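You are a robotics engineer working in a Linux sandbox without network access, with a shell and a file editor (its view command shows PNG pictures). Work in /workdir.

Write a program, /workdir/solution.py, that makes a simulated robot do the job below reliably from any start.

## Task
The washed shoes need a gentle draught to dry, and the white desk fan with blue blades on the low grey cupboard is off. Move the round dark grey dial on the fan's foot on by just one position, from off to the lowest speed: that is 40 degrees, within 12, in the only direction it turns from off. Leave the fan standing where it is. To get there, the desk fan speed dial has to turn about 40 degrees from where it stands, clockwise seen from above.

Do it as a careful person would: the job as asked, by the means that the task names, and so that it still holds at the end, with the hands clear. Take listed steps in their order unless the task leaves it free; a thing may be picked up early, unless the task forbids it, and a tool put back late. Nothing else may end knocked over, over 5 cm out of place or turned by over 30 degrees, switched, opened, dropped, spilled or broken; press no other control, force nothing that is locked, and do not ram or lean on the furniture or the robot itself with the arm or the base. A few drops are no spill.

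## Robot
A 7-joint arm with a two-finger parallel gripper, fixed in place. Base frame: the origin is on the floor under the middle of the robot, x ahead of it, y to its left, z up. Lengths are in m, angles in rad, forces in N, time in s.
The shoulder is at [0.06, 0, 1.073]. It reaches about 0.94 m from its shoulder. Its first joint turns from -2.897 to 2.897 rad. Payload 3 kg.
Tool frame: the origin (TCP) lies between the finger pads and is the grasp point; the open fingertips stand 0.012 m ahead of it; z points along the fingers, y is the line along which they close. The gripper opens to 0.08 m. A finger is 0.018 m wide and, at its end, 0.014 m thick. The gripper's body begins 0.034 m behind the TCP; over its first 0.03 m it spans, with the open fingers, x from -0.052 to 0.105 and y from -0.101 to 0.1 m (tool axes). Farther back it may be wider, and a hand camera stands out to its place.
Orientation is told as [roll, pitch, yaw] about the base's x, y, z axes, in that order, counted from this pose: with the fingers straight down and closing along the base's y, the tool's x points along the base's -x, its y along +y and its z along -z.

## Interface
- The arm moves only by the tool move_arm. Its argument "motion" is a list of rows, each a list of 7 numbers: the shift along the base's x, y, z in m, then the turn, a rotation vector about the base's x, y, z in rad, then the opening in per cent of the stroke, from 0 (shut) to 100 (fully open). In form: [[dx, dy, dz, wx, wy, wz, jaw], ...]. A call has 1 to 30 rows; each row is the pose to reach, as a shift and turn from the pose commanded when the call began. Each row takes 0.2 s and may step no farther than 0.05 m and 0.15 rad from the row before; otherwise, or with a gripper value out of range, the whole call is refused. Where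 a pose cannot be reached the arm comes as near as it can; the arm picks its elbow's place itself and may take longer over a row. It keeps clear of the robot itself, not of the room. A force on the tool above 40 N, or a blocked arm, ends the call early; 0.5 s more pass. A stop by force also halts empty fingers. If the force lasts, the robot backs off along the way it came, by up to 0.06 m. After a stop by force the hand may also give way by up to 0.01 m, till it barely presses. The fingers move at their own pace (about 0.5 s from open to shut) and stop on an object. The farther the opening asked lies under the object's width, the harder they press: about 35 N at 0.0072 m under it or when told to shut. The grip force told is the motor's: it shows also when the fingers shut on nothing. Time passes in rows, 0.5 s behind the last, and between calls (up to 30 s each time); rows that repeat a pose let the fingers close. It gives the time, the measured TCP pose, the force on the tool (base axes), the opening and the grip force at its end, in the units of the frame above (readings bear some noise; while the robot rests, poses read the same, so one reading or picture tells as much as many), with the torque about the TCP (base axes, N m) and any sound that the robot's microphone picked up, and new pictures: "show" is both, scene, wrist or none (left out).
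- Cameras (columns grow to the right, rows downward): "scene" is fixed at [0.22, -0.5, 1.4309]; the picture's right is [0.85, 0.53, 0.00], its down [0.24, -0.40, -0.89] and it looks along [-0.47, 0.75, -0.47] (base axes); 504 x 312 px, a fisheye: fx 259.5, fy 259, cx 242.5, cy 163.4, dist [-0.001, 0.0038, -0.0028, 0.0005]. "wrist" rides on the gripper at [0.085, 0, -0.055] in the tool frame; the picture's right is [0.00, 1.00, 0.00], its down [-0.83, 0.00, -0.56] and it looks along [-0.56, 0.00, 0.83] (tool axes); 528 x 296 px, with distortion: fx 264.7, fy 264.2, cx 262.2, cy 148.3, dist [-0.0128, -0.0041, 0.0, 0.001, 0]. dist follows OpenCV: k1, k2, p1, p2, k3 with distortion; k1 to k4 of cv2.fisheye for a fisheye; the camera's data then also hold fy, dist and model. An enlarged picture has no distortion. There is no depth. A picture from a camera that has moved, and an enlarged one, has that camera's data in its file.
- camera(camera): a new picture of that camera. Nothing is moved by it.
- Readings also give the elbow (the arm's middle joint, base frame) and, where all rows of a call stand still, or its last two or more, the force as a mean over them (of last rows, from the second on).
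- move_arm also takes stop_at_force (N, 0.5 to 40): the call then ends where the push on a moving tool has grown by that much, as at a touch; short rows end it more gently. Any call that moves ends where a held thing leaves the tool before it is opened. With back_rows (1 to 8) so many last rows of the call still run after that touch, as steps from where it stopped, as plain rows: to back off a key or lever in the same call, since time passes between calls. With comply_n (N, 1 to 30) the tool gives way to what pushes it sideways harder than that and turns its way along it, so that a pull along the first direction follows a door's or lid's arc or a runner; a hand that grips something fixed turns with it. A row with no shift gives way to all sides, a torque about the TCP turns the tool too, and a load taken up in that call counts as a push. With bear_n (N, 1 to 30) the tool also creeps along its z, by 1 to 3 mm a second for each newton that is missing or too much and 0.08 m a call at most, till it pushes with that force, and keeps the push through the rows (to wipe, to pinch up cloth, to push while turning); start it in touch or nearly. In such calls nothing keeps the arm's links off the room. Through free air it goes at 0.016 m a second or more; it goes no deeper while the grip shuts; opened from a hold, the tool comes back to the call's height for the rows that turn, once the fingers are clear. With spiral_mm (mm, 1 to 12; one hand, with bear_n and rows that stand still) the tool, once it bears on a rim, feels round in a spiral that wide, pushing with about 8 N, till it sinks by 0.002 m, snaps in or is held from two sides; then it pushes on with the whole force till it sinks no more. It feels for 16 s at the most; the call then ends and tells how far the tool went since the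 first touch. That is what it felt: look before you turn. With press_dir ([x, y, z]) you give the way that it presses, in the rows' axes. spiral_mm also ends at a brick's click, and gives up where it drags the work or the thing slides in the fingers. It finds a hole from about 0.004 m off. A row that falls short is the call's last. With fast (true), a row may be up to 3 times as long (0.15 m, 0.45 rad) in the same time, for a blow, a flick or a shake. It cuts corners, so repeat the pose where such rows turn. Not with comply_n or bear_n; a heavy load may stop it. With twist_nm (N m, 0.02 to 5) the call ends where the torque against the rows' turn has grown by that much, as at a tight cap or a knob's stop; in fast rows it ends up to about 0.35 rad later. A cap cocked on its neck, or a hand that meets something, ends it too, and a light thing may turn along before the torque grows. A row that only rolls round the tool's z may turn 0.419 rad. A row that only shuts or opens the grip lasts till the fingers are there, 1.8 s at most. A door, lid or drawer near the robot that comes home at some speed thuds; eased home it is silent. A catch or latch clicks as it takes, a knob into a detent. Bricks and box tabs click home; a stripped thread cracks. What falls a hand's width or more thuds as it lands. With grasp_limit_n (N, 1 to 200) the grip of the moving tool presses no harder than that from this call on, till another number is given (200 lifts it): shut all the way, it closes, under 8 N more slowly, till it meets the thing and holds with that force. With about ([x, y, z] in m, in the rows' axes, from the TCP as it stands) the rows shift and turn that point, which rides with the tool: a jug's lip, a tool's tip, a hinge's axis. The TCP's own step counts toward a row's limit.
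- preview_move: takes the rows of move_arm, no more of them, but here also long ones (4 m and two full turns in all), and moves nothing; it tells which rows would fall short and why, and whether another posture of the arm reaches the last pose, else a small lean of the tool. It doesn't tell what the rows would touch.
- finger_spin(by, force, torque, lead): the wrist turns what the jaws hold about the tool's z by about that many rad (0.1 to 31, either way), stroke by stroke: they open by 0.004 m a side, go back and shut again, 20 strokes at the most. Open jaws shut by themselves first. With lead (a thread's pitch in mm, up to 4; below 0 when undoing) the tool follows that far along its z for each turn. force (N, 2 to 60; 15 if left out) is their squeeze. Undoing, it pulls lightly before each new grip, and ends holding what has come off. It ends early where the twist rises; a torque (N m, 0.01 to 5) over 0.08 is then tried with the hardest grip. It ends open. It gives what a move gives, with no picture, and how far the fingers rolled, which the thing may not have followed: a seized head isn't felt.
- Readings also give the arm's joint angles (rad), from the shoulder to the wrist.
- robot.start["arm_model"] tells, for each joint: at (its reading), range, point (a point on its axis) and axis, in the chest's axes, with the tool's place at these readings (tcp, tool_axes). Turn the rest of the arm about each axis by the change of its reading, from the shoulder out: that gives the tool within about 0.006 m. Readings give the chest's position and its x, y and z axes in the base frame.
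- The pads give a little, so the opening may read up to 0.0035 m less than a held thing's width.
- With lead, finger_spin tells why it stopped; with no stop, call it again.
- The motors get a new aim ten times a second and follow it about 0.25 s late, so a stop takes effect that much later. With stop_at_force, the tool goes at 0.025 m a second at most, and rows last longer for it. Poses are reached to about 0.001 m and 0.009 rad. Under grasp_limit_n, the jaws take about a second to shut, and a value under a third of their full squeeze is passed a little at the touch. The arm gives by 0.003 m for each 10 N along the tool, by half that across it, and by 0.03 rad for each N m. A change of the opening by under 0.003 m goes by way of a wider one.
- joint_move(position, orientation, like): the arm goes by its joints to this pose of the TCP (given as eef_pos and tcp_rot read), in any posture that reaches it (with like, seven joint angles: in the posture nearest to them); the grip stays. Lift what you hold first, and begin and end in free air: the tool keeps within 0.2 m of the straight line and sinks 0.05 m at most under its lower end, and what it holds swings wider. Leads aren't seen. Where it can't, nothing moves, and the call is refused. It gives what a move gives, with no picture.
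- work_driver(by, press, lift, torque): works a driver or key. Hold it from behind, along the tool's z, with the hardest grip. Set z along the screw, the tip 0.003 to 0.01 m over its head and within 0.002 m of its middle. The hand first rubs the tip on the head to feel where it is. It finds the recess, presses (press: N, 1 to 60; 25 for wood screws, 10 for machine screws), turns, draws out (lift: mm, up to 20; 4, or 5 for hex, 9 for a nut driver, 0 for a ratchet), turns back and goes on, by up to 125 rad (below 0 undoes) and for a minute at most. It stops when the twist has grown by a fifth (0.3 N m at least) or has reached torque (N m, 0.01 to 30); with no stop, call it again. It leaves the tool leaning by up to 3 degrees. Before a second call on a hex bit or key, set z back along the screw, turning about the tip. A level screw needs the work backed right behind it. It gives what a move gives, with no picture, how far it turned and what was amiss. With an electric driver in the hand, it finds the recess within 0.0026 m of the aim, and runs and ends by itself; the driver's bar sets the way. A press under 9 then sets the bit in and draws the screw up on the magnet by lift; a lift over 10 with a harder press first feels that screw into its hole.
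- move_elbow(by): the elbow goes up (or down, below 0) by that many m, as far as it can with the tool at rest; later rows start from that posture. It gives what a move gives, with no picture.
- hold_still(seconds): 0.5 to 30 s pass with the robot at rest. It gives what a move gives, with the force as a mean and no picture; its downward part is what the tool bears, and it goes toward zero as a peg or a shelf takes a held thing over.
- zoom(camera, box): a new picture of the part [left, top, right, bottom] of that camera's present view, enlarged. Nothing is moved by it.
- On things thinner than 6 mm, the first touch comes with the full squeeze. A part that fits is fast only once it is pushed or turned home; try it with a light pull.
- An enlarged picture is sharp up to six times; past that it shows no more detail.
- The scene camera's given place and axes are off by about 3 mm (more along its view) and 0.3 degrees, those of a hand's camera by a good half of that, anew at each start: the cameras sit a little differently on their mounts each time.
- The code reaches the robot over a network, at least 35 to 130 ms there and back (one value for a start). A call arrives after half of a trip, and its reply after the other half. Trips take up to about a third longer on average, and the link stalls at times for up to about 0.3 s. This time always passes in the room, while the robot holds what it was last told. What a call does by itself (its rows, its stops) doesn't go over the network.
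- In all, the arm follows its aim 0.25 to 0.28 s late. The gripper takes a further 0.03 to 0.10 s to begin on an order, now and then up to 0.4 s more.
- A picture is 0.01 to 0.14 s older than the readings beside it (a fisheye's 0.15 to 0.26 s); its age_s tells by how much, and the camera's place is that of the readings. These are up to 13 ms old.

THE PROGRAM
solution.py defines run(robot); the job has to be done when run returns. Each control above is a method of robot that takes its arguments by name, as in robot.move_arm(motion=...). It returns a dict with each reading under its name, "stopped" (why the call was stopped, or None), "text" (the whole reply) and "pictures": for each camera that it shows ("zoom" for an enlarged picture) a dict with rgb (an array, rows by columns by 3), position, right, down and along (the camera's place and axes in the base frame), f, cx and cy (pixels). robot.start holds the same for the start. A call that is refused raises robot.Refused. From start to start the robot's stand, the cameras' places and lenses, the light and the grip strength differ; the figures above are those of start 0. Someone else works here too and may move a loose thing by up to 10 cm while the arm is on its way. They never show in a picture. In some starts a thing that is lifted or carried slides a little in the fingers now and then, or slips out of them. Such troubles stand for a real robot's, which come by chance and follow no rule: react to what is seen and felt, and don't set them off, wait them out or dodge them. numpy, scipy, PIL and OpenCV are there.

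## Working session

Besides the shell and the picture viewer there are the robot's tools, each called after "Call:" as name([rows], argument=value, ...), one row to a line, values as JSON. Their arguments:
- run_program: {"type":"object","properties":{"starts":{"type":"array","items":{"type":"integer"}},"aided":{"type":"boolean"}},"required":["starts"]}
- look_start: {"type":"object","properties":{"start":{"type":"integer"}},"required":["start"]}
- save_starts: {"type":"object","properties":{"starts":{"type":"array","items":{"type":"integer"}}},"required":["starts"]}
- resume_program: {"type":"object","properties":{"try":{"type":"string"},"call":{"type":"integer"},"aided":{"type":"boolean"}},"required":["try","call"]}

Start 0 reads:
time: 0.0
eef_pos: [0.4721, 0.2469, 1.1486]
tcp_rot: [0.0, 0.0, 0.0]
contact_force: [-0.5, 0.2, -0.6]
moment: [0.0, 0.01, -0.02]
width: 0.0801
gripper_force: 0.1
joint angles: [0.511, -0.25, 0.024, 2.143, 0.007, 1.248, 0.534]
elbow: [0.0609, 0.0025, 1.3972]
chest position: [-0.0001, -0.0, 1.0729]
chest axes: [[1.0, 0.0, 0.0], [0.0, 1.0, 0.0], [0.0, 0.0, 1.0]]
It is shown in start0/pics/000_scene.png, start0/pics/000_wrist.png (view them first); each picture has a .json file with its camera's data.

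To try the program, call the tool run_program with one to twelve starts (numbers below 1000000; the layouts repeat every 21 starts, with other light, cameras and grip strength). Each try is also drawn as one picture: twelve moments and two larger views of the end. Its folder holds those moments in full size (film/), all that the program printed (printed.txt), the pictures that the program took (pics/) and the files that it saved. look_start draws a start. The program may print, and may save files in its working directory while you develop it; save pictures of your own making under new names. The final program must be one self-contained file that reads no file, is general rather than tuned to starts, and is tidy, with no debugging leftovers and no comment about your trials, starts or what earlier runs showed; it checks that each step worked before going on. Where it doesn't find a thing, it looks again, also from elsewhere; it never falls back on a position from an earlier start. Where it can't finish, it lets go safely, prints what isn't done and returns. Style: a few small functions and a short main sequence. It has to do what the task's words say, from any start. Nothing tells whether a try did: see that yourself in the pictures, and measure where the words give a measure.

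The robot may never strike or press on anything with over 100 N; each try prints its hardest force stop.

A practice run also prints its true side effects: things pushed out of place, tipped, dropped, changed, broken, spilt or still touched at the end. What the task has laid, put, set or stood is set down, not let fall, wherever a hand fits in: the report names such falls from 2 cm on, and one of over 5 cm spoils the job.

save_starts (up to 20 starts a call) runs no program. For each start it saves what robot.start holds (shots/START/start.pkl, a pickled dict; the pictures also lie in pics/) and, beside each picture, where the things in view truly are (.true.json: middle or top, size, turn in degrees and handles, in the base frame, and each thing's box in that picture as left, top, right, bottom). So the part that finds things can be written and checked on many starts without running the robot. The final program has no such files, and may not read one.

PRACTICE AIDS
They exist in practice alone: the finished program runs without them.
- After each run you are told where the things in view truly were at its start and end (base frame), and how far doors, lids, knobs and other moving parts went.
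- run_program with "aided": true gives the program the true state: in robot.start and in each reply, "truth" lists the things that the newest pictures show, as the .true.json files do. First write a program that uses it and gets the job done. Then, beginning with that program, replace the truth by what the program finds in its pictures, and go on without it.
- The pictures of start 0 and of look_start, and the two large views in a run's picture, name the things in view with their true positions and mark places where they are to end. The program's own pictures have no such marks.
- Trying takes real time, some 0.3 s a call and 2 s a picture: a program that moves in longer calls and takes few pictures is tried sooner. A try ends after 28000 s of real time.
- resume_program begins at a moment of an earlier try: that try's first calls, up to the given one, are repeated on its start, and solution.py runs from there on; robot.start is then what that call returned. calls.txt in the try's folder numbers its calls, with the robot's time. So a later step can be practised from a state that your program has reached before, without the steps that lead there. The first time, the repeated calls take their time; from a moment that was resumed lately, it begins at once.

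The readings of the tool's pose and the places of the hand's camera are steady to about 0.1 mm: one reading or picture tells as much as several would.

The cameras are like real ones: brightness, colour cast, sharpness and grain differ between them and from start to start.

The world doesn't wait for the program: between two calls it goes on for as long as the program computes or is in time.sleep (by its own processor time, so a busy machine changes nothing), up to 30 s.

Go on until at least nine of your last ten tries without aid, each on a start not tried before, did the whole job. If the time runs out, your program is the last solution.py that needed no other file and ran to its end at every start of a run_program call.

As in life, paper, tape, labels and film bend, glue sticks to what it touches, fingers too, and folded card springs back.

```bash
cd /workdir; ls -laR . | head -50; cat start0/pics/*.json
```

```text
.:
total 16
drwxr-xr-x  4 agent agent 4096 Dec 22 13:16 .
drwxr-xr-x 22 root  root  4096 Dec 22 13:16 ..
drwxr-xr-x  2 agent agent 4096 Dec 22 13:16 pics
drwxr-xr-x  3 agent agent 4096 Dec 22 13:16 start0

./pics:
total 8
drwxr-xr-x 2 agent agent 4096 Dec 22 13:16 .
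drwxr-xr-x 4 agent agent 4096 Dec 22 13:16 ..

./start0:
total 12
drwxr-xr-x 3 agent agent 4096 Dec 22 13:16 .
drwxr-xr-x 4 agent agent 4096 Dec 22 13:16 ..
drwxr-xr-x 2 agent agent 4096 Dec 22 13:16 pics

./start0/pics:
total 432
drwxr-xr-x 2 agent agent   4096 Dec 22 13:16 .
drwxr-xr-x 3 agent agent   4096 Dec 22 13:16 ..
-rw-r--r-- 1 agent agent    268 Jan  1  1970 000_scene.json
-rw-r--r-- 1 agent agent 214602 Jan  1  1970 000_scene.png
-rw-r--r-- 1 agent agent    271 Jan  1  1970 000_wrist.json
-rw-r--r-- 1 agent agent 207739 Jan  1  1970 000_wrist.png
{"position": [0.22, -0.5, 1.4309], "right": [0.8502, 0.5264, 0.0], "down": [0.245, -0.3957, -0.8851], "along": [-0.4659, 0.7525, -0.4654], "f": 259.5, "cx": 242.5, "cy": 163.4, "fy": 259.0, "dist": [-0.001, 0.0038, -0.0028, 0.0005], "model": "fisheye", "age_s": 0.208}{"position": [0.3872, 0.2465, 1.2036], "right": [-0.0004, 1.0, 0.0012], "down": [0.8275, -0.0003, 0.5614], "along": [0.5614, 0.0011, -0.8275], "f": 264.7, "cx": 262.2, "cy": 148.3, "fy": 264.2, "dist": [-0.0128, -0.0041, 0.0, 0.001, 0], "model": "radial", "age_s": 0.015}
```

View /workdir/start0/pics/000_scene.png

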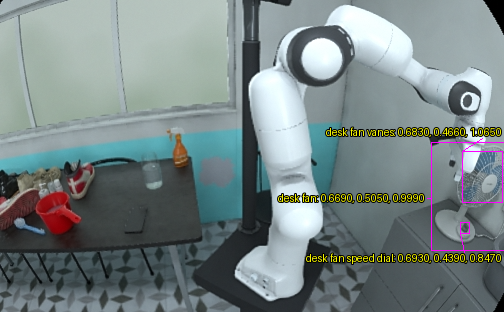

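View /workdir/start0/pics/000_wrist.png

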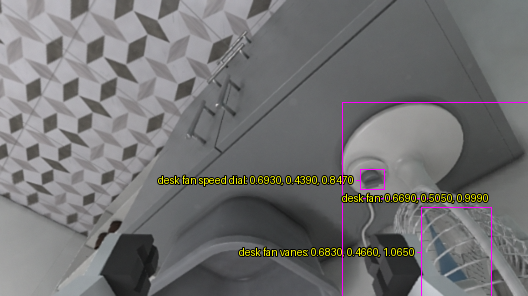

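Call:
save_starts(starts=[0,1,2,3,4,5,6,7,8,9,10,11,12,13,14,15,16,17,18,19])

```text
shots/0: start.pkl, pics/000_scene.true.json, pics/000_wrist.true.json
shots/1: start.pkl, pics/000_scene.true.json, pics/000_wrist.true.json
shots/2: start.pkl, pics/000_scene.true.json, pics/000_wrist.true.json
shots/3: start.pkl, pics/000_scene.true.json, pics/000_wrist.true.json
shots/4: start.pkl, pics/000_scene.true.json, pics/000_wrist.true.json
shots/5: start.pkl, pics/000_scene.true.json, pics/000_wrist.true.json
shots/6: start.pkl, pics/000_scene.true.json, pics/000_wrist.true.json
shots/7: start.pkl, pics/000_scene.true.json, pics/000_wrist.true.json
shots/8: start.pkl, pics/000_scene.true.json, pics/000_wrist.true.json
shots/9: start.pkl, pics/000_scene.true.json, pics/000_wrist.true.json
shots/10: start.pkl, pics/000_scene.true.json, pics/000_wrist.true.json
shots/11: start.pkl, pics/000_scene.true.json, pics/000_wrist.true.json
shots/12: start.pkl, pics/000_scene.true.json, pics/000_wrist.true.json
shots/13: start.pkl, pics/000_scene.true.json, pics/000_wrist.true.json
shots/14: start.pkl, pics/000_scene.true.json, pics/000_wrist.true.json
shots/15: start.pkl, pics/000_scene.true.json, pics/000_wrist.true.json
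shots/16: start.pkl, pics/000_scene.true.json, pics/000_wrist.true.json
shots/17: start.pkl, pics/000_scene.true.json, pics/000_wrist.true.json
shots/18: start.pkl, pics/000_scene.true.json, pics/000_wrist.true.json
shots/19: start.pkl, pics/000_scene.true.json, pics/000_wrist.true.json
```

```bash
cd /workdir; ls -R shots/0; cat shots/0/pics/*.true.json; python3 -c "
import pickle
d=pickle.load(open('shots/0/start.pkl','rb'))
for k,v in d.items():
    if k!='pictures': print(k,v)
for k,v in d['pictures'].items():
    print(k,{a:(b if a!='rgb' else b.shape) for a,b in v.items()})
"; nproc; python3 -c "import cv2,scipy,numpy;print(cv2.__version__,scipy.__version__,numpy.__version__)"; pip list 2>/dev/null
```

```text
shots/0:
pics
start.pkl

shots/0/pics:
000_scene.json
000_scene.png
000_scene.true.json
000_wrist.json
000_wrist.png
000_wrist.true.json
{"time_s": 0.0, "things": [{"name": "desk fan speed dial", "centre": [0.693, 0.439, 0.847], "handles": [[0.693, 0.439, 0.846]], "moves": "turns", "axis": [0.0, 0.0, -1.0], "pivot": [0.693, 0.439, 0.836], "now": 0.0, "shut_open": [0.0, 120.0], "box": [460, 222, 469, 233]}, {"name": "desk fan vanes", "centre": [0.683, 0.466, 1.065], "moves": "turns", "axis": [-0.34, 0.94, 0.0], "pivot": [0.674, 0.491, 1.065], "now": -0.0, "shut_open": [0.0, 180.0], "box": [462, 151, 502, 202]}, {"name": "desk fan", "centre": [0.669, 0.505, 0.999], "size": [0.268, 0.22, 0.399], "yaw": 20.0, "tilt": 0, "foot_top_z": [0.8, 1.199], "handles": [[0.67, 0.501, 0.937]], "box": [431, 142, 508, 250]}]}{"time_s": 0.0, "things": [{"name": "desk fan speed dial", "centre": [0.693, 0.439, 0.847], "handles": [[0.693, 0.439, 0.846]], "moves": "turns", "axis": [0.0, 0.0, -1.0], "pivot": [0.693, 0.439, 0.836], "now": 0.0, "shut_open": [0.0, 120.0], "box": [360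, 169, 384, 189]}, {"name": "desk fan vanes", "centre": [0.683, 0.466, 1.065], "moves": "turns", "axis": [-0.34, 0.94, 0.0], "pivot": [0.674, 0.491, 1.065], "now": -0.0, "shut_open": [0.0, 180.0], "box": [421, 207, 491, 301]}, {"name": "desk fan", "centre": [0.669, 0.505, 0.999], "size": [0.268, 0.22, 0.399], "yaw": 20.0, "tilt": 0, "foot_top_z": [0.8, 1.199], "handles": [[0.67, 0.501, 0.937]], "box": [342, 102, 533, 302]}]}stopped None
text time: 0.0
eef_pos: [0.4721, 0.2469, 1.1486]
tcp_rot: [0.0, 0.0, 0.0]
contact_force: [-0.5, 0.2, -0.6]
moment: [0.0, 0.01, -0.02]
width: 0.0801
gripper_force: 0.1
joint angles: [0.511, -0.25, 0.024, 2.143, 0.007, 1.248, 0.534]
elbow: [0.0609, 0.0025, 1.3972]
chest position: [-0.0001, -0.0, 1.0729]
chest axes: [[1.0, 0.0, 0.0], [0.0, 1.0, 0.0], [0.0, 0.0, 1.0]]
time 0.0
eef_pos [0.4721, 0.2469, 1.1486]
tcp_rot [0.0, 0.0, 0.0]
contact_force [-0.5, 0.2, -0.6]
moment [0.0, 0.01, -0.02]
width 0.0801
gripper_force 0.1
joint angles [0.511, -0.25, 0.024, 2.143, 0.007, 1.248, 0.534]
elbow [0.0609, 0.0025, 1.3972]
chest position [-0.0001, -0.0, 1.0729]
chest axes [[1.0, 0.0, 0.0], [0.0, 1.0, 0.0], [0.0, 0.0, 1.0]]
arm_model {'at': [0.51208, -0.24888, 0.02496, 2.14326, 0.00646, 1.24721, 0.53425], 'range': [[-2.86234, 2.86234], [-1.72788, 1.72788], [-2.86234, 2.86234], [0.10472, 3.03687], [-2.86234, 2.86234], [-0.57596, 3.12414], [-3.64774, 2.07694]], 'point': [[0.06, 0.0, 0.0], [0.06, 0.0, 0.0], [-0.0079, -0.0382, 0.3063], [0.0608, 0.0028, 0.3266], [0.3964, 0.202, 0.2827], [0.3964, 0.202, 0.2827], [0.4722, 0.2469, 0.1757]], 'axis': [[0.0, 0.0, 1.0], [-0.4901, 0.8717, 0.0], [-0.2148, -0.1207, 0.9692], [-0.511, 0.8595, -0.0062], [0.8159, 0.4828, -0.318], [-0.5093, 0.8606, 0.0], [0.0, 0.0, -1.0]], 'slides': [False, False, False, False, False, False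, False], 'tcp': [0.4722, 0.2469, 0.0757], 'tool_axes': [[-1.0, -0.0001, 0.0], [-0.0001, 1.0, 0.0], [0.0, 0.0, -1.0]]}
scene {'position': array([ 0.22  , -0.5   ,  1.4309]), 'right': array([0.8502, 0.5264, 0.    ]), 'down': array([ 0.245 , -0.3957, -0.8851]), 'along': array([-0.4659,  0.7525, -0.4654]), 'f': 259.5, 'cx': 242.5, 'cy': 163.4, 'fy': 259.0, 'dist': array([-0.001 ,  0.0038, -0.0028,  0.0005]), 'model': 'fisheye', 'age_s': 0.208, 'rgb': (312, 504, 3)}
wrist {'position': array([0.3872, 0.2465, 1.2036]), 'right': array([-4.0e-04,  1.0e+00,  1.2e-03]), 'down': array([ 8.275e-01, -3.000e-04,  5.614e-01]), 'along': array([ 0.5614,  0.0011, -0.8275]), 'f': 264.7, 'cx': 262.2, 'cy': 148.3, 'fy': 264.2, 'dist': array([-0.0128, -0.0041,  0.    ,  0.001 ,  0.    ]), 'model': 'radial', 'age_s': 0.015, 'rgb': (296, 528, 3)}
2
4.12.0 1.16.1 2.3.5
```

```bash
cd /workdir; cat > sheet.py <<'E'
import pickle,json,numpy as np,cv2
from PIL import Image
W=[];S=[]
for s in range(20):
    d=pickle.load(open(f'shots/{s}/start.pkl','rb'))
    t={}
    vis=[]
    for c in('scene','wrist'):
        th=json.load(open(f'shots/{s}/pics/000_{c}.true.json'))['things']
        for x in th: t[x['name']]=x
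        vis.append([x['box'] for x in th if 'dial' in x['name']])
    print(s,d['eef_pos'],d['tcp_rot'],d['chest position'],'cam',d['pictures']['scene']['position'],vis)
    for k,x in t.items(): print('    ',k,{a:b for a,b in x.items() if a in('centre','size','yaw','pivot','foot_top_z','now','axis')})
    for L,c in((W,'wrist'),(S,'scene')):
        im=d['pictures'][c]['rgb'].copy(); 
        print('    ',c,im.shape,d['pictures'][c]['f'],d['pictures'][c].get('model'))
        im=cv2.resize(im,(500,290)); cv2.putText(im,str(s),(5,25),0,0.8,(255,0,0),2);L.append(im)
for L,n in((W,'w'),(S,'s')):
    Image.fromarray(np.vstack([np.hstack(L[i:i+4]) for i in range(0,20,4)])).save(f'sheet_{n}.png')
E
python3 sheet.py
```

```text
0 [0.4721, 0.2469, 1.1486] [0.0, 0.0, 0.0] [-0.0001, -0.0, 1.0729] cam [ 0.22   -0.5     1.4309] [[[460, 222, 469, 233]], [[360, 169, 384, 189]]]
     desk fan speed dial {'centre': [0.693, 0.439, 0.847], 'axis': [0.0, 0.0, -1.0], 'pivot': [0.693, 0.439, 0.836], 'now': 0.0}
     desk fan vanes {'centre': [0.683, 0.466, 1.065], 'axis': [-0.34, 0.94, 0.0], 'pivot': [0.674, 0.491, 1.065], 'now': -0.0}
     desk fan {'centre': [0.669, 0.505, 0.999], 'size': [0.268, 0.22, 0.399], 'yaw': 20.0, 'foot_top_z': [0.8, 1.199]}
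     wrist (296, 528, 3) 264.7 radial
     scene (312, 504, 3) 259.5 fisheye
1 [0.514, -0.0663, 1.1579] [0.0, 0.0, 0.0] [-0.0, 0.0001, 1.0731] cam [ 0.05   -0.5     1.4309] [[[20, 221, 30, 232]], [[490, 128, 522, 148]]]
     desk fan speed dial {'centre': [0.657, 0.333, 0.847], 'axis': [0.0, 0.0, -1.0], 'pivot': [0.657, 0.333, 0.836], 'now': 0.0}
     wrist (296, 528, 3) 264.7 radial
     scene (312, 504, 3) 259.5 fisheye
2 [0.4656, -0.1232, 1.1631] [0.0, 0.0, 0.0] [-0.0001, 0.0001, 1.0731] cam [ 0.05  -0.5    1.591] [[[35, 228, 44, 237]], [[513, 166, 533, 185]]]
     desk fan speed dial {'centre': [0.693, 0.368, 0.847], 'axis': [0.0, 0.0, -1.0], 'pivot': [0.693, 0.368, 0.836], 'now': 0.0}
     wrist (296, 528, 3) 264.7 radial
     scene (312, 504, 3) 259.5 fisheye
3 [0.1823, 0.4713, 1.1851] [0.0, 0.0, 0.0] [-0.0001, -0.0, 1.0731] cam [0.05   0.65   1.4309] [[[373, 214, 384, 225]], [[244, 250, 256, 265]]]
     desk fan speed dial {'centre': [0.693, 0.439, 0.847], 'axis': [0.0, 0.0, -1.0], 'pivot': [0.693, 0.439, 0.836], 'now': 0.0}
     wrist (296, 528, 3) 264.7 radial
     scene (312, 504, 3) 259.5 fisheye
4 [0.1866, 0.4574, 1.1481] [0.0, 0.0, 0.0] [0.0001, 0.0, 1.0731] cam [0.05   0.65   1.4309] [[[407, 252, 420, 265]], [[200, 253, 215, 269]]]
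     desk fan speed dial {'centre': [0.657, 0.333, 0.847], 'axis': [0.0, 0.0, -1.0], 'pivot': [0.657, 0.333, 0.836], 'now': 0.0}
     wrist (296, 528, 3) 264.7 radial
     scene (312, 504, 3) 259.5 fisheye
5 [0.4314, -0.0854, 1.1607] [0.0, 0.0, 0.0] [0.0, 0.0001, 1.0728] cam [ 0.05   -0.5     1.4309] [[[30, 150, 38, 158]], [[487, 180, 514, 199]]]
     desk fan speed dial {'centre': [0.693, 0.369, 0.847], 'axis': [0.0, 0.0, -1.0], 'pivot': [0.693, 0.369, 0.836], 'now': 0.0}
     wrist (296, 528, 3) 264.7 radial
     scene (312, 504, 3) 259.5 fisheye
6 [0.3999, 0.0932, 1.1692] [0.0, 0.0, 0.0] [-0.0004, -0.0001, 1.0732] cam [ 0.05   -0.5     1.4309] [[[449, 184, 457, 195]], [[426, 189, 450, 207]]]
     desk fan speed dial {'centre': [0.693, 0.439, 0.847], 'axis': [0.0, 0.0, -1.0], 'pivot': [0.693, 0.439, 0.836], 'now': 0.0}
     wrist (296, 528, 3) 264.7 radial
     scene (312, 504, 3) 259.5 fisheye
7 [0.4398, 0.0664, 1.1607] [0.0, 0.0, 0.0] [0.0, 0.0003, 1.0731] cam [ 0.22   -0.5     1.5909] [[[386, 261, 394, 272]], [[399, 162, 424, 181]]]
     desk fan speed dial {'centre': [0.657, 0.333, 0.847], 'axis': [0.0, 0.0, -1.0], 'pivot': [0.657, 0.333, 0.836], 'now': 0.0}
     desk fan vanes {'centre': [0.648, 0.36, 1.065], 'axis': [-0.34, 0.94, 0.0], 'pivot': [0.638, 0.385, 1.065], 'now': -0.0}
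     wrist (296, 528, 3) 264.7 radial
     scene (312, 504, 3) 259.5 fisheye
8 [0.3926, -0.0267, 1.1463] [0.0, 0.0, 0.0] [0.0001, -0.0001, 1.0731] cam [ 0.22   -0.5     1.4309] [[[72, 182, 81, 190]], [[453, 199, 478, 217]]]
     desk fan speed dial {'centre': [0.693, 0.368, 0.847], 'axis': [0.0, 0.0, -1.0], 'pivot': [0.693, 0.368, 0.836], 'now': 0.0}
     wrist (296, 528, 3) 264.7 radial
     scene (312, 504, 3) 259.5 fisheyeTraceback (most recent call last):
  File "/workdir/sheet.py", line 11, in <module>
    vis.append([x['box'] for x in th if 'dial' in x['name']])
                ~^^^^^^^
KeyError: 'box'
```

View /workdir/sheet_w.png

```text
The path /workdir/sheet_w.png does not exist. Please provide a valid path.
```

View /workdir/sheet_s.png

```text
The path /workdir/sheet_s.png does not exist. Please provide a valid path.
```

```bash
cd /workdir; sed -i "s/x\['box'\]/x.get('box')/; /im.shape,d/d" sheet.py; python3 sheet.py | tail -n +20 | grep -v vanes
```

```text
8 [0.3926, -0.0267, 1.1463] [0.0, 0.0, 0.0] [0.0001, -0.0001, 1.0731] cam [ 0.22   -0.5     1.4309] [[[72, 182, 81, 190]], [[453, 199, 478, 217]]]
     desk fan speed dial {'centre': [0.693, 0.368, 0.847], 'axis': [0.0, 0.0, -1.0], 'pivot': [0.693, 0.368, 0.836], 'now': 0.0}
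9 [0.331, 0.2986, 1.1722] [0.0, 0.0, 0.0] [0.0, -0.0001, 1.073] cam [ 0.05   -0.65    1.5909] [[None], [[319, 212, 336, 229]]]
     desk fan speed dial {'centre': [0.693, 0.439, 0.847], 'axis': [0.0, 0.0, -1.0], 'pivot': [0.693, 0.439, 0.836], 'now': 0.0}
10 [0.4134, 0.254, 1.1176] [0.0, 0.0, 0.0] [0.0001, -0.0, 1.0729] cam [ 0.4    -0.5     1.5909] [[[15, 290, 28, 304]], [[299, 189, 319, 210]]]
     desk fan speed dial {'centre': [0.657, 0.333, 0.847], 'axis': [0.0, 0.0, -1.0], 'pivot': [0.657, 0.333, 0.836], 'now': 0.0}
     desk fan {'centre': [0.633, 0.399, 0.999], 'size': [0.268, 0.22, 0.399], 'yaw': 20.0, 'foot_top_z': [0.8, 1.199]}
11 [0.3432, 0.2178, 1.1558] [0.0, 0.0, 0.0] [-0.0002, 0.0001, 1.0731] cam [ 0.05   -0.5     1.5909] [[[210, 32, 216, 40]], [[326, 213, 344, 231]]]
     desk fan speed dial {'centre': [0.693, 0.368, 0.847], 'axis': [0.0, 0.0, -1.0], 'pivot': [0.693, 0.368, 0.836], 'now': 0.0}
12 [0.5475, -0.1146, 1.1749] [0.0, 0.0, 0.0] [-0.0001, -0.0002, 1.0731] cam [ 0.4    -0.5     1.4309] [[[455, 258, 466, 273]], [[529, 129, 533, 139]]]
     desk fan speed dial {'centre': [0.693, 0.369, 0.847], 'axis': [0.0, 0.0, -1.0], 'pivot': [0.693, 0.369, 0.836], 'now': 0.0}
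13 [0.328, 0.2407, 1.1318] [0.0, 0.0, 0.0] [-0.0, 0.0001, 1.0729] cam [ 0.05   -0.5     1.4309] [[[308, 267, 315, 276]], [[316, 229, 333, 248]]]
     desk fan speed dial {'centre': [0.693, 0.369, 0.847], 'axis': [0.0, 0.0, -1.0], 'pivot': [0.693, 0.369, 0.836], 'now': 0.0}
     desk fan {'centre': [0.669, 0.434, 0.999], 'size': [0.268, 0.22, 0.399], 'yaw': 20.0, 'foot_top_z': [0.8, 1.199]}
14 [0.2056, 0.4033, 1.1185] [0.0, 0.0, 0.0] [0.0001, 0.0001, 1.073] cam [ 0.4    -0.65    1.5909] [[[473, 218, 481, 228]], [[239, 270, 253, 287]]]
     desk fan speed dial {'centre': [0.693, 0.368, 0.847], 'axis': [0.0, 0.0, -1.0], 'pivot': [0.693, 0.368, 0.836], 'now': 0.0}
15 [0.4788, 0.0793, 1.1809] [0.0, 0.0, 0.0] [-0.0001, -0.0, 1.0732] cam [0.22   0.65   1.5909] [[None], [[405, 154, 429, 173]]]
     desk fan speed dial {'centre': [0.693, 0.369, 0.847], 'axis': [0.0, 0.0, -1.0], 'pivot': [0.693, 0.369, 0.836], 'now': 0.0}
16 [0.3223, 0.4577, 1.0974] [0.0, 0.0, 0.0] [-0.0, 0.0002, 1.073] cam [ 0.05   -0.5     1.4309] [[[483, 204, 492, 216]], [[208, 245, 225, 264]]]
     desk fan speed dial {'centre': [0.693, 0.369, 0.847], 'axis': [0.0, 0.0, -1.0], 'pivot': [0.693, 0.369, 0.836], 'now': 0.0}
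     desk fan {'centre': [0.669, 0.434, 0.999], 'size': [0.268, 0.22, 0.399], 'yaw': 20.0, 'foot_top_z': [0.8, 1.199]}
17 [0.1763, 0.3713, 1.1017] [0.0, 0.0, 0.0] [0.0001, 0.0002, 1.073] cam [0.05  0.65  1.431] [[[205, 318, 215, 329]], [[256, 283, 269, 300]]]
     desk fan speed dial {'centre': [0.693, 0.368, 0.847], 'axis': [0.0, 0.0, -1.0], 'pivot': [0.693, 0.368, 0.836], 'now': 0.0}
18 [0.4452, -0.0845, 1.1879] [0.0, 0.0, 0.0] [-0.0001, -0.0, 1.0731] cam [ 0.22  -0.65   1.431] [[[427, 157, 434, 166]], [[480, 165, 507, 182]]]
     desk fan speed dial {'centre': [0.693, 0.368, 0.847], 'axis': [0.0, 0.0, -1.0], 'pivot': [0.693, 0.368, 0.836], 'now': 0.0}
19 [0.4046, 0.0575, 1.1824] [0.0, 0.0, 0.0] [-0.0, -0.0002, 1.0731] cam [ 0.22  -0.5    1.431] [[[367, 113, 374, 122]], [[407, 182, 429, 200]]]
     desk fan speed dial {'centre': [0.693, 0.368, 0.847], 'axis': [0.0, 0.0, -1.0], 'pivot': [0.693, 0.368, 0.836], 'now': 0.0}
```

View /workdir/sheet_w.png

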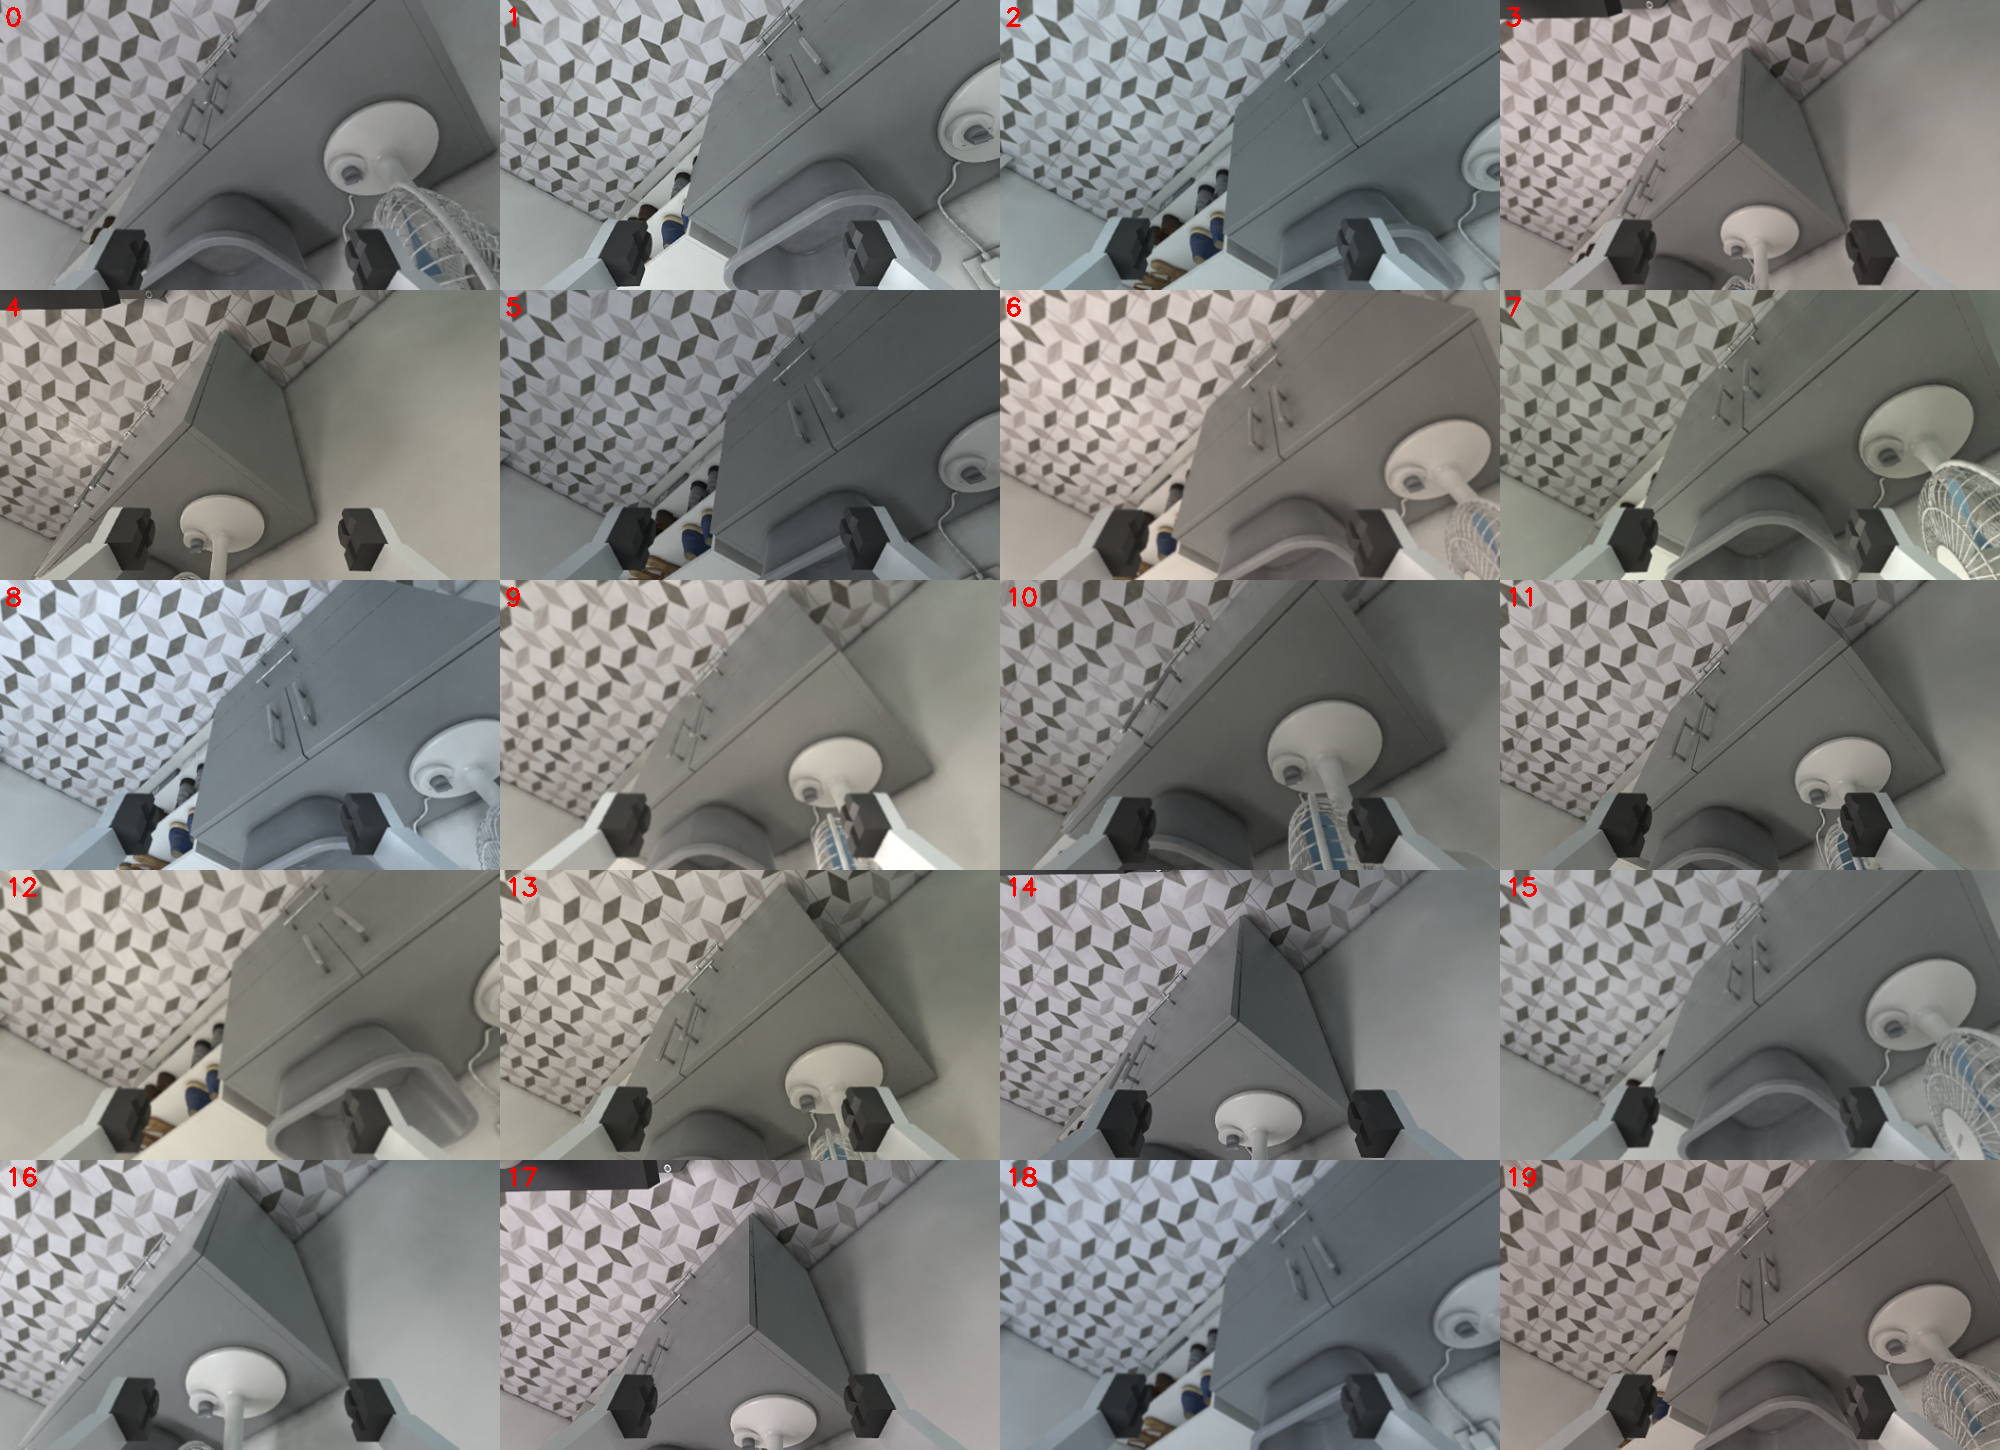

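View /workdir/sheet_s.png

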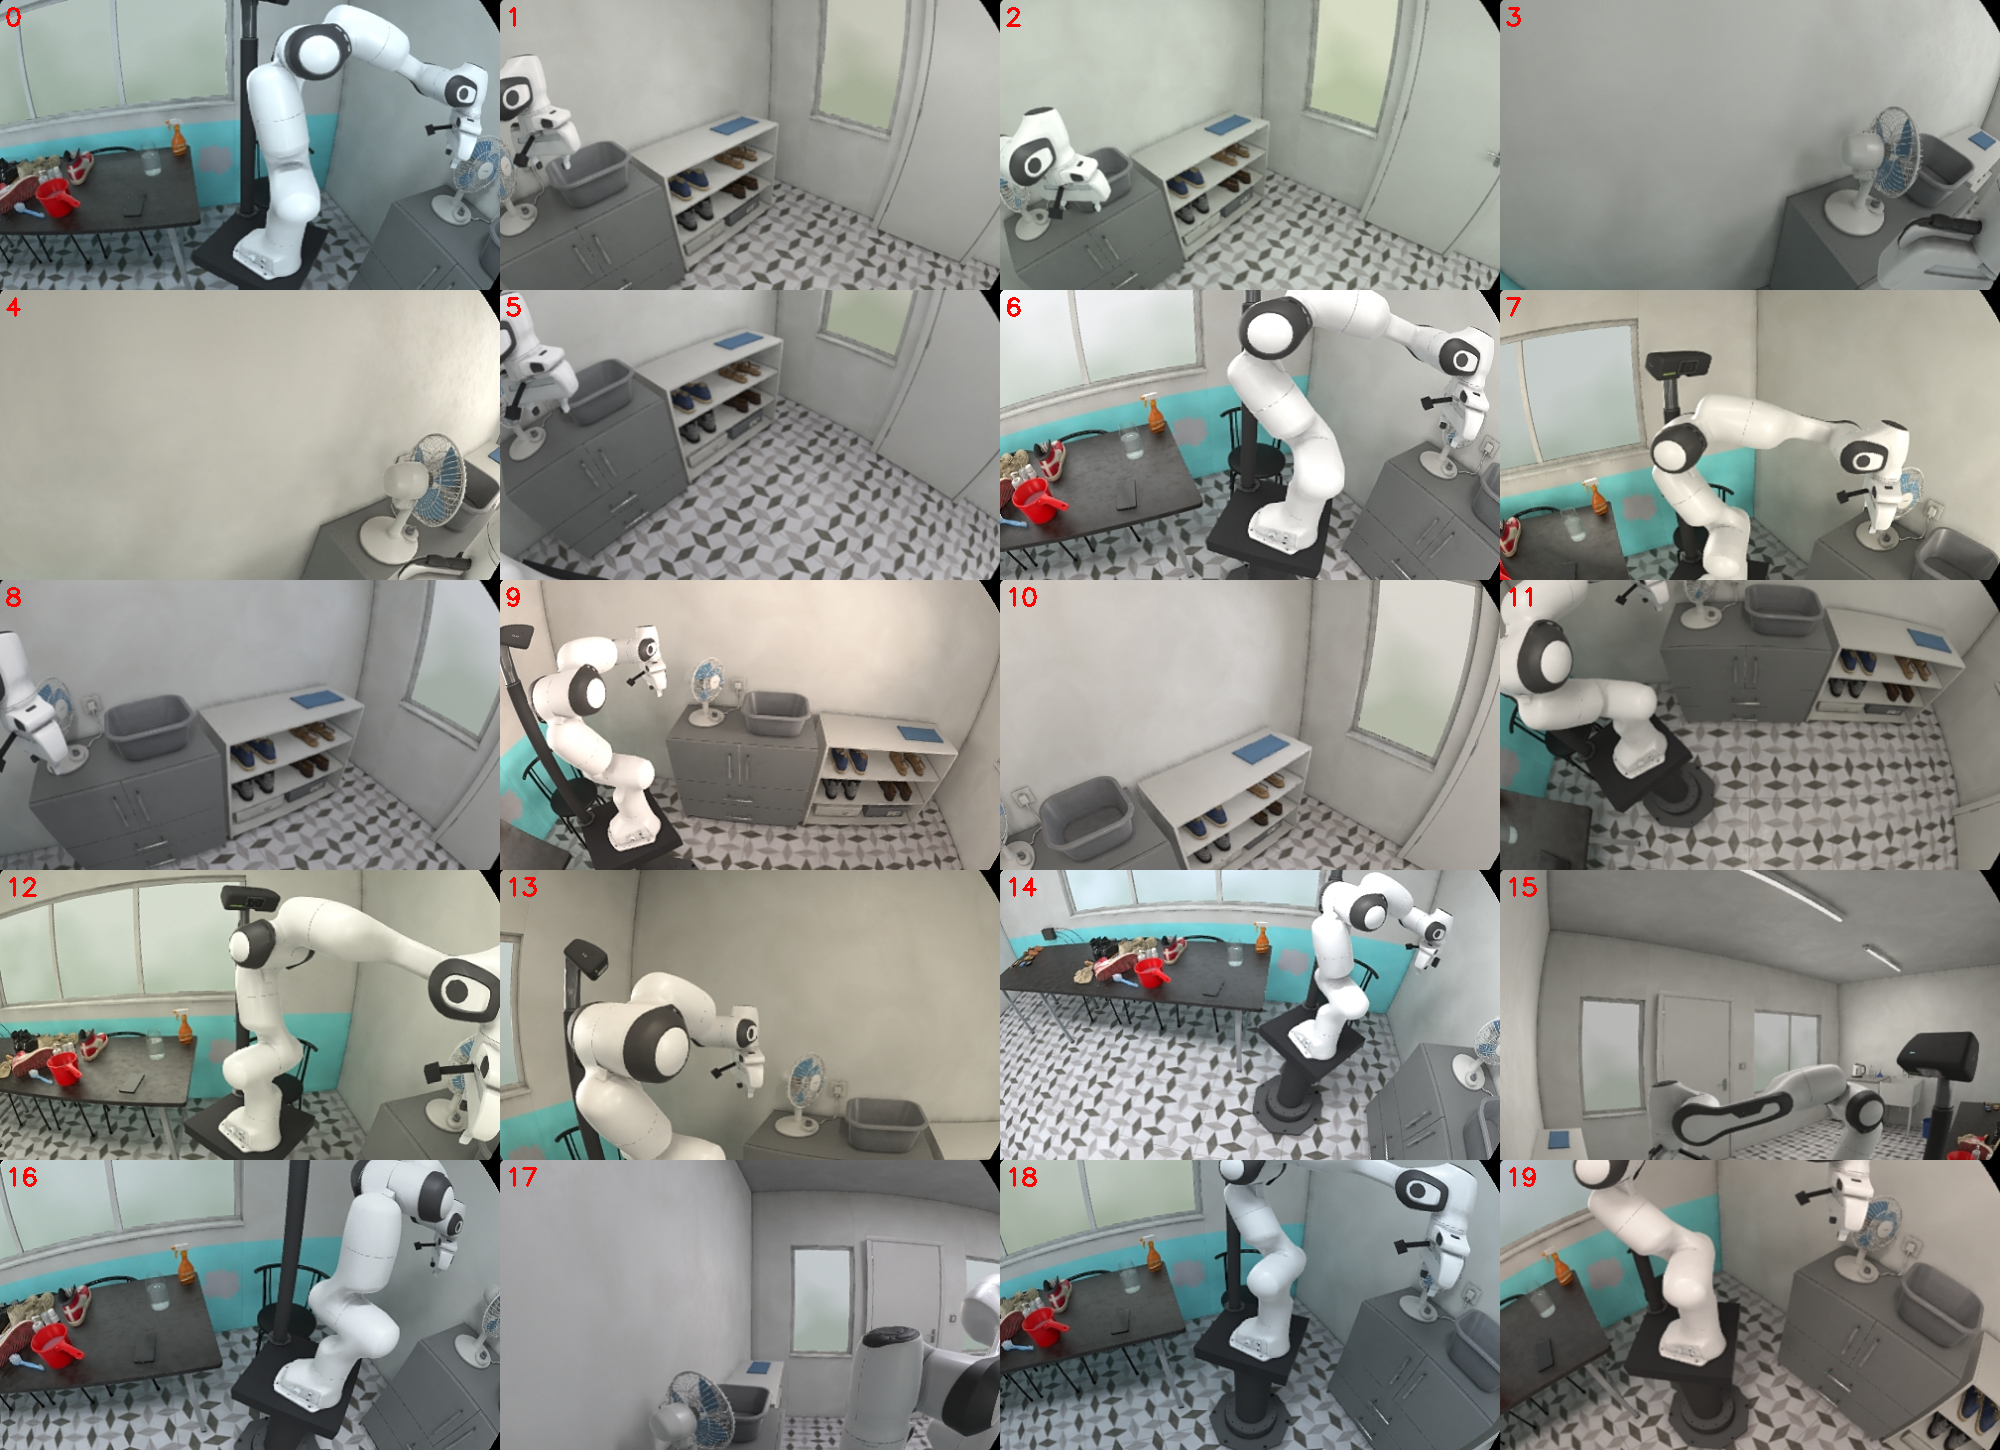

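```bash
cd /workdir; cat > kin.py <<'E'
import pickle,numpy as np
from scipy.spatial.transform import Rotation as Rot
from scipy.optimize import least_squares
d=pickle.load(open('/workdir/shots/0/start.pkl','rb'));M=d['arm_model']
CH=np.array([0,0,1.073]);RNG=np.array(M['range'])
def fk(q,pts=False):
    R=np.eye(3);t=np.zeros(3);P=[]
    for i in range(7):
        p=np.array(M['point'][i]);a=np.array(M['axis'][i]);a/=np.linalg.norm(a)
        P.append(R@p+t+CH)
        r=Rot.from_rotvec(a*(q[i]-M['at'][i])).as_matrix()
        t=t+R@(p-r@p);R=R@r
    out=(R@np.array(M['tcp'])+t+CH,R@np.array(M['tool_axes']).T)
    return out+(np.array(P),) if pts else out
def ik(p,R,q0):
    def f(q):
        a,b=fk(q);return np.r_[a-p,0.3*Rot.from_matrix(b@R.T).as_rotvec(),0.002*(q-q0)]
    r=least_squares(f,np.clip(q0,RNG[:,0]+1e-3,RNG[:,1]-1e-3),bounds=(RNG[:,0],RNG[:,1]))
    return r.x,np.linalg.norm(r.fun[:6])
def tool(head,dip,up=False):
    h,d=np.radians([head,dip])
    z=np.array([np.cos(h)*np.cos(d),np.sin(h)*np.cos(d),-np.sin(d)])
    y=np.array([-np.sin(h),np.cos(h),0])*(-1 if up else 1)
    return np.column_stack([np.cross(y,z),y,z])
if __name__=='__main__':
    np.set_printoptions(precision=2,suppress=True)
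    for up in(False,True):
      for dip in((45,60) if not up else (10,25)):
        for head in(30,50,70,90,110,130):
            q0=np.array(M['at']);
            if up:q0[6]=-2.6
            q,e=ik(np.array([.693,.439,.85]),tool(head,dip,up),q0)
            print(up,dip,head,q,round(e,4))
E
python3 kin.py
cat > solution.py <<'E'
import pickle
import numpy as np
from scipy.spatial.transform import Rotation as Rot
DOWN=np.diag([-1.,1,-1])
def pose(r): return np.array(r['eef_pos']),Rot.from_euler('xyz',r['tcp_rot']).as_matrix()@DOWN
def tool(head,dip,up=False):
    h,d=np.radians([head,dip])
    z=np.array([np.cos(h)*np.cos(d),np.sin(h)*np.cos(d),-np.sin(d)])
    y=np.array([-np.sin(h),np.cos(h),0])*(-1 if up else 1)
    return np.column_stack([np.cross(y,z),y,z])
def run(robot):
    st={'p':pose(robot.start)}
    log=[]
    def go(p,R):
        p0,R0=st['p'];dp=p-p0;w=Rot.from_matrix(R@R0.T).as_rotvec()
        n=int(max(np.linalg.norm(dp)/.035,np.linalg.norm(w)/.12))+1
        r=robot.move_arm(motion=[[*(dp*k/n),*(w*k/n),100] for k in range(1,n+1)],show='both')
        st['p']=pose(r);print(r['text']);log.append(r);return r
    D=np.array([.693,.439,.847])
    for head,dip,dist,z in[(20,40,.36,.98),(20,40,.25,.89),(45,50,.25,.92),(70,55,.25,.95),(90,60,.25,.98),(90,65,.17,.96)]:
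        R=tool(head,dip);h=np.radians(head)
        c=D-dist*np.array([np.cos(h),np.sin(h),0]);c[2]=z
        r=go(c-R@[.085,0,-.055],R)
        w=r['pictures']['wrist'];v=D-w['position']
        u=w['cx']+w['f']*v@w['right']/(v@w['along']);vv=w['cy']+w['f']*v@w['down']/(v@w['along'])
        z=robot.zoom(camera='wrist',box=[int(u-66),int(vv-37),int(u+66),int(vv+37)]);log.append(z);print(z['text'])
    pickle.dump(log,open('log.pkl','wb'))
E
```

```text
False 45 30 [ 0.75  0.86 -0.19  1.74 -0.13 -0.23  0.3 ] 0.0
False 45 50 [ 0.2   0.92  0.38  1.7  -0.5  -0.16 -0.02] 0.0
False 45 70 [-0.15  1.11  0.83  1.66 -0.41  0.11 -0.69] 0.0001
False 45 90 [-0.16  1.15  0.9   1.53 -0.07  0.45 -1.29] 0.0001
False 45 110 [ 0.01  1.12  0.71  1.26  0.21  0.87 -1.7 ] 0.0001
False 45 130 [ 0.21  1.31  0.56  0.72  0.22  1.39 -1.9 ] 0.0002
False 60 30 [ 0.58  0.81  0.01  1.65 -0.24  0.17  0.29] 0.0
False 60 50 [ 0.3   0.85  0.33  1.64 -0.22  0.2  -0.21] 0.0
False 60 70 [ 0.12  0.92  0.55  1.58 -0.15  0.35 -0.7 ] 0.0
False 60 90 [ 0.08  0.98  0.61  1.46 -0.02  0.58 -1.16] 0.0
False 60 110 [ 0.14  1.04  0.56  1.26  0.06  0.88 -1.52] 0.0001
False 60 130 [ 0.24  1.16  0.49  0.94  0.06  1.22 -1.82] 0.0001
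True 10 30 [ 1.46  1.73 -1.26  1.61  0.28 -0.58 -1.85] 0.0484
True 10 50 [-0.16  1.51  0.9   1.53 -0.77 -0.58 -3.65] 0.0271
True 10 70 [-0.09  1.62  0.89  0.96 -2.08 -0.58 -2.41] 0.0008
True 10 90 [-0.19  1.69  1.21  0.98 -2.86 -0.58 -1.96] 0.0735
True 10 110 [-0.24  1.61  1.15  1.14 -2.86 -0.58 -2.  ] 0.1565
True 10 130 [-0.55  1.73  1.42  1.82 -1.21  0.55 -3.65] 0.2703
True 25 30 [ 1.    1.06 -0.5   1.69  0.   -0.58 -2.67] 0.0219
True 25 50 [ 0.09  1.11  0.53  1.7  -0.4  -0.58 -3.46] 0.0002
True 25 70 [-0.39  1.59  1.14  1.6  -1.1   0.01 -3.65] 0.0002
True 25 90 [-0.49  1.73  1.32  1.66 -1.33  0.34 -3.65] 0.074
True 25 110 [-0.52  1.73  1.39  1.73 -1.35  0.53 -3.65] 0.1584
True 25 130 [-0.52  1.73  1.47  1.77 -1.32  0.75 -3.65] 0.2433
```

Call:
run_program(starts=[9], aided=true)

```text
start 9: the program ran to its end; ended at 9 s after 12 calls; force stops 0; side effects: none; picture: runs/002_start9/film.png
truly, at the start (base frame, m): desk fan speed dial middle [0.693, 0.439, 0.847], turned to 0.0 degrees (shut 0.0, open 120.0); desk fan vanes middle [0.683, 0.466, 1.065], turned to -0.0 degrees (shut 0.0, open 180.0)
truly, at the end (base frame, m): desk fan speed dial middle [0.693, 0.439, 0.847], turned to 0.0 degrees (shut 0.0, open 120.0); desk fan middle [0.669, 0.505, 0.999], turned 20.0 degrees; desk fan vanes middle [0.683, 0.466, 1.065], turned to -0.0 degrees (shut 0.0, open 180.0); left supply cupboard door middle [0.522, 0.307, 0.64], turned to 0.0 degrees (shut 0.0, open 108.0); desk fan cord middle [0.864, 0.483, 0.843]; desk fan plug middle [0.9, 0.497, 0.97], turned -45.0 degrees; washing up bowl middle [0.932, 0.196, 0.875], turned -45.0 degrees
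truly, parts that move: desk fan speed dial turns from 0 (shut) to 120 (open) degrees: 0 at the start, 0 to 0 on the way, 0 at the end; desk fan vanes turns from 0 (shut) to 180 (open) degrees: -0 at the start, -0 to -0 on the way, -0 at the end; left supply cupboard door turns from 0 (shut) to 108 (open) degrees: 0 at the start, 0 to 0 on the way, 0 at the end
position: [0.0, -0.0001, 1.073]
chest axes: [[1.0, -0.0001, 0.0], [0.0001, 1.0, 0.0], [0.0, 0.0, 1.0]]
3.98 times; it has an f, cx and cy of its own
time: 6.3
eef_pos: [0.5865, 0.3342, 0.9346]
tcp_rot: [0.0, -0.698, 0.784]
contact_force: [0.0, 0.8, 0.2]
moment: [0.03, -0.02, 0.0]
width: 0.0799
gripper_force: 0.1
joint angles: [-2.412, -0.459, 2.705, 2.054, -1.517, -0.431, 1.281]
elbow: [0.2356, 0.1104, 1.3216]
joints allow a turn about the tool's z of: [0.873, -4.887]
chest position: [0.0001, -0.0001, 1.073]
chest axes: [[1.0, -0.0002, -0.0001], [0.0002, 1.0, 0.0], [0.0001, 0.0, 1.0]]
3.99 times; it has an f, cx and cy of its own
time: 7.3
eef_pos: [0.6099, 0.3191, 0.9407]
tcp_rot: [-0.012, -0.665, 0.976]
contact_force: [0.3, -0.4, 0.1]
moment: [0.01, 0.0, 0.01]
width: 0.0799
gripper_force: 0.0
joint angles: [-2.62, -0.555, 2.861, 1.777, -1.963, -0.567, 1.538]
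elbow: [0.2742, 0.0952, 1.3013]
out of reach, approached as far as the arm can: row 2 (row 2: joint 3, 6 at its end (1 is at the shoulder); short by 0.006 m and 0.035 rad)
joints allow a turn about the tool's z of: [0.524, -5.061]
chest position: [0.0001, -0.0002, 1.073]
chest axes: [[1.0, -0.0001, 0.0], [0.0001, 1.0, 0.0001], [0.0, -0.0001, 1.0]]
3.99 times; it has an f, cx and cy of its own
time: 8.2
eef_pos: [0.61, 0.3192, 0.9408]
tcp_rot: [-0.023, -0.664, 0.991]
contact_force: [1.1, -0.5, 0.4]
moment: [0.02, 0.0, 0.03]
width: 0.0799
gripper_force: 0.0
joint angles: [-2.618, -0.555, 2.859, 1.777, -1.965, -0.565, 1.529]
elbow: [0.2742, 0.0952, 1.3013]
out of reach, approached as far as the arm can: row 1 (row 1: joint 3, 6 at its end (1 is at the shoulder); short by 0.015 m and 0.087 rad)
joints allow a turn about the tool's z of: [0.524, -5.061]
chest position: [0.0, -0.0001, 1.073]
chest axes: [[1.0, 0.0, 0.0], [0.0, 1.0, 0.0], [0.0, 0.0, 1.0]]
3.99 times; it has an f, cx and cy of its own
time: 9.0
eef_pos: [0.6108, 0.32, 0.9413]
tcp_rot: [-0.033, -0.654, 1.005]
contact_force: [1.2, -1.2, -0.4]
moment: [-0.04, -0.04, -0.01]
width: 0.0799
gripper_force: 0.1
joint angles: [-2.601, -0.562, 2.843, 1.758, -1.988, -0.572, 1.552]
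elbow: [0.2716, 0.1011, 1.3003]
out of reach, approached as far as the arm can: row 1 (row 1: joint 3, 6 at its end (1 is at the shoulder); short by 0.015 m and 0.105 rad)
joints allow a turn about the tool's z of: [0.524, -5.061]
chest position: [0.0, -0.0001, 1.073]
chest axes: [[1.0, 0.0, 0.0], [0.0, 1.0, 0.0], [0.0, 0.0, 1.0]]
3.99 times; it has an f, cx and cy of its own
```

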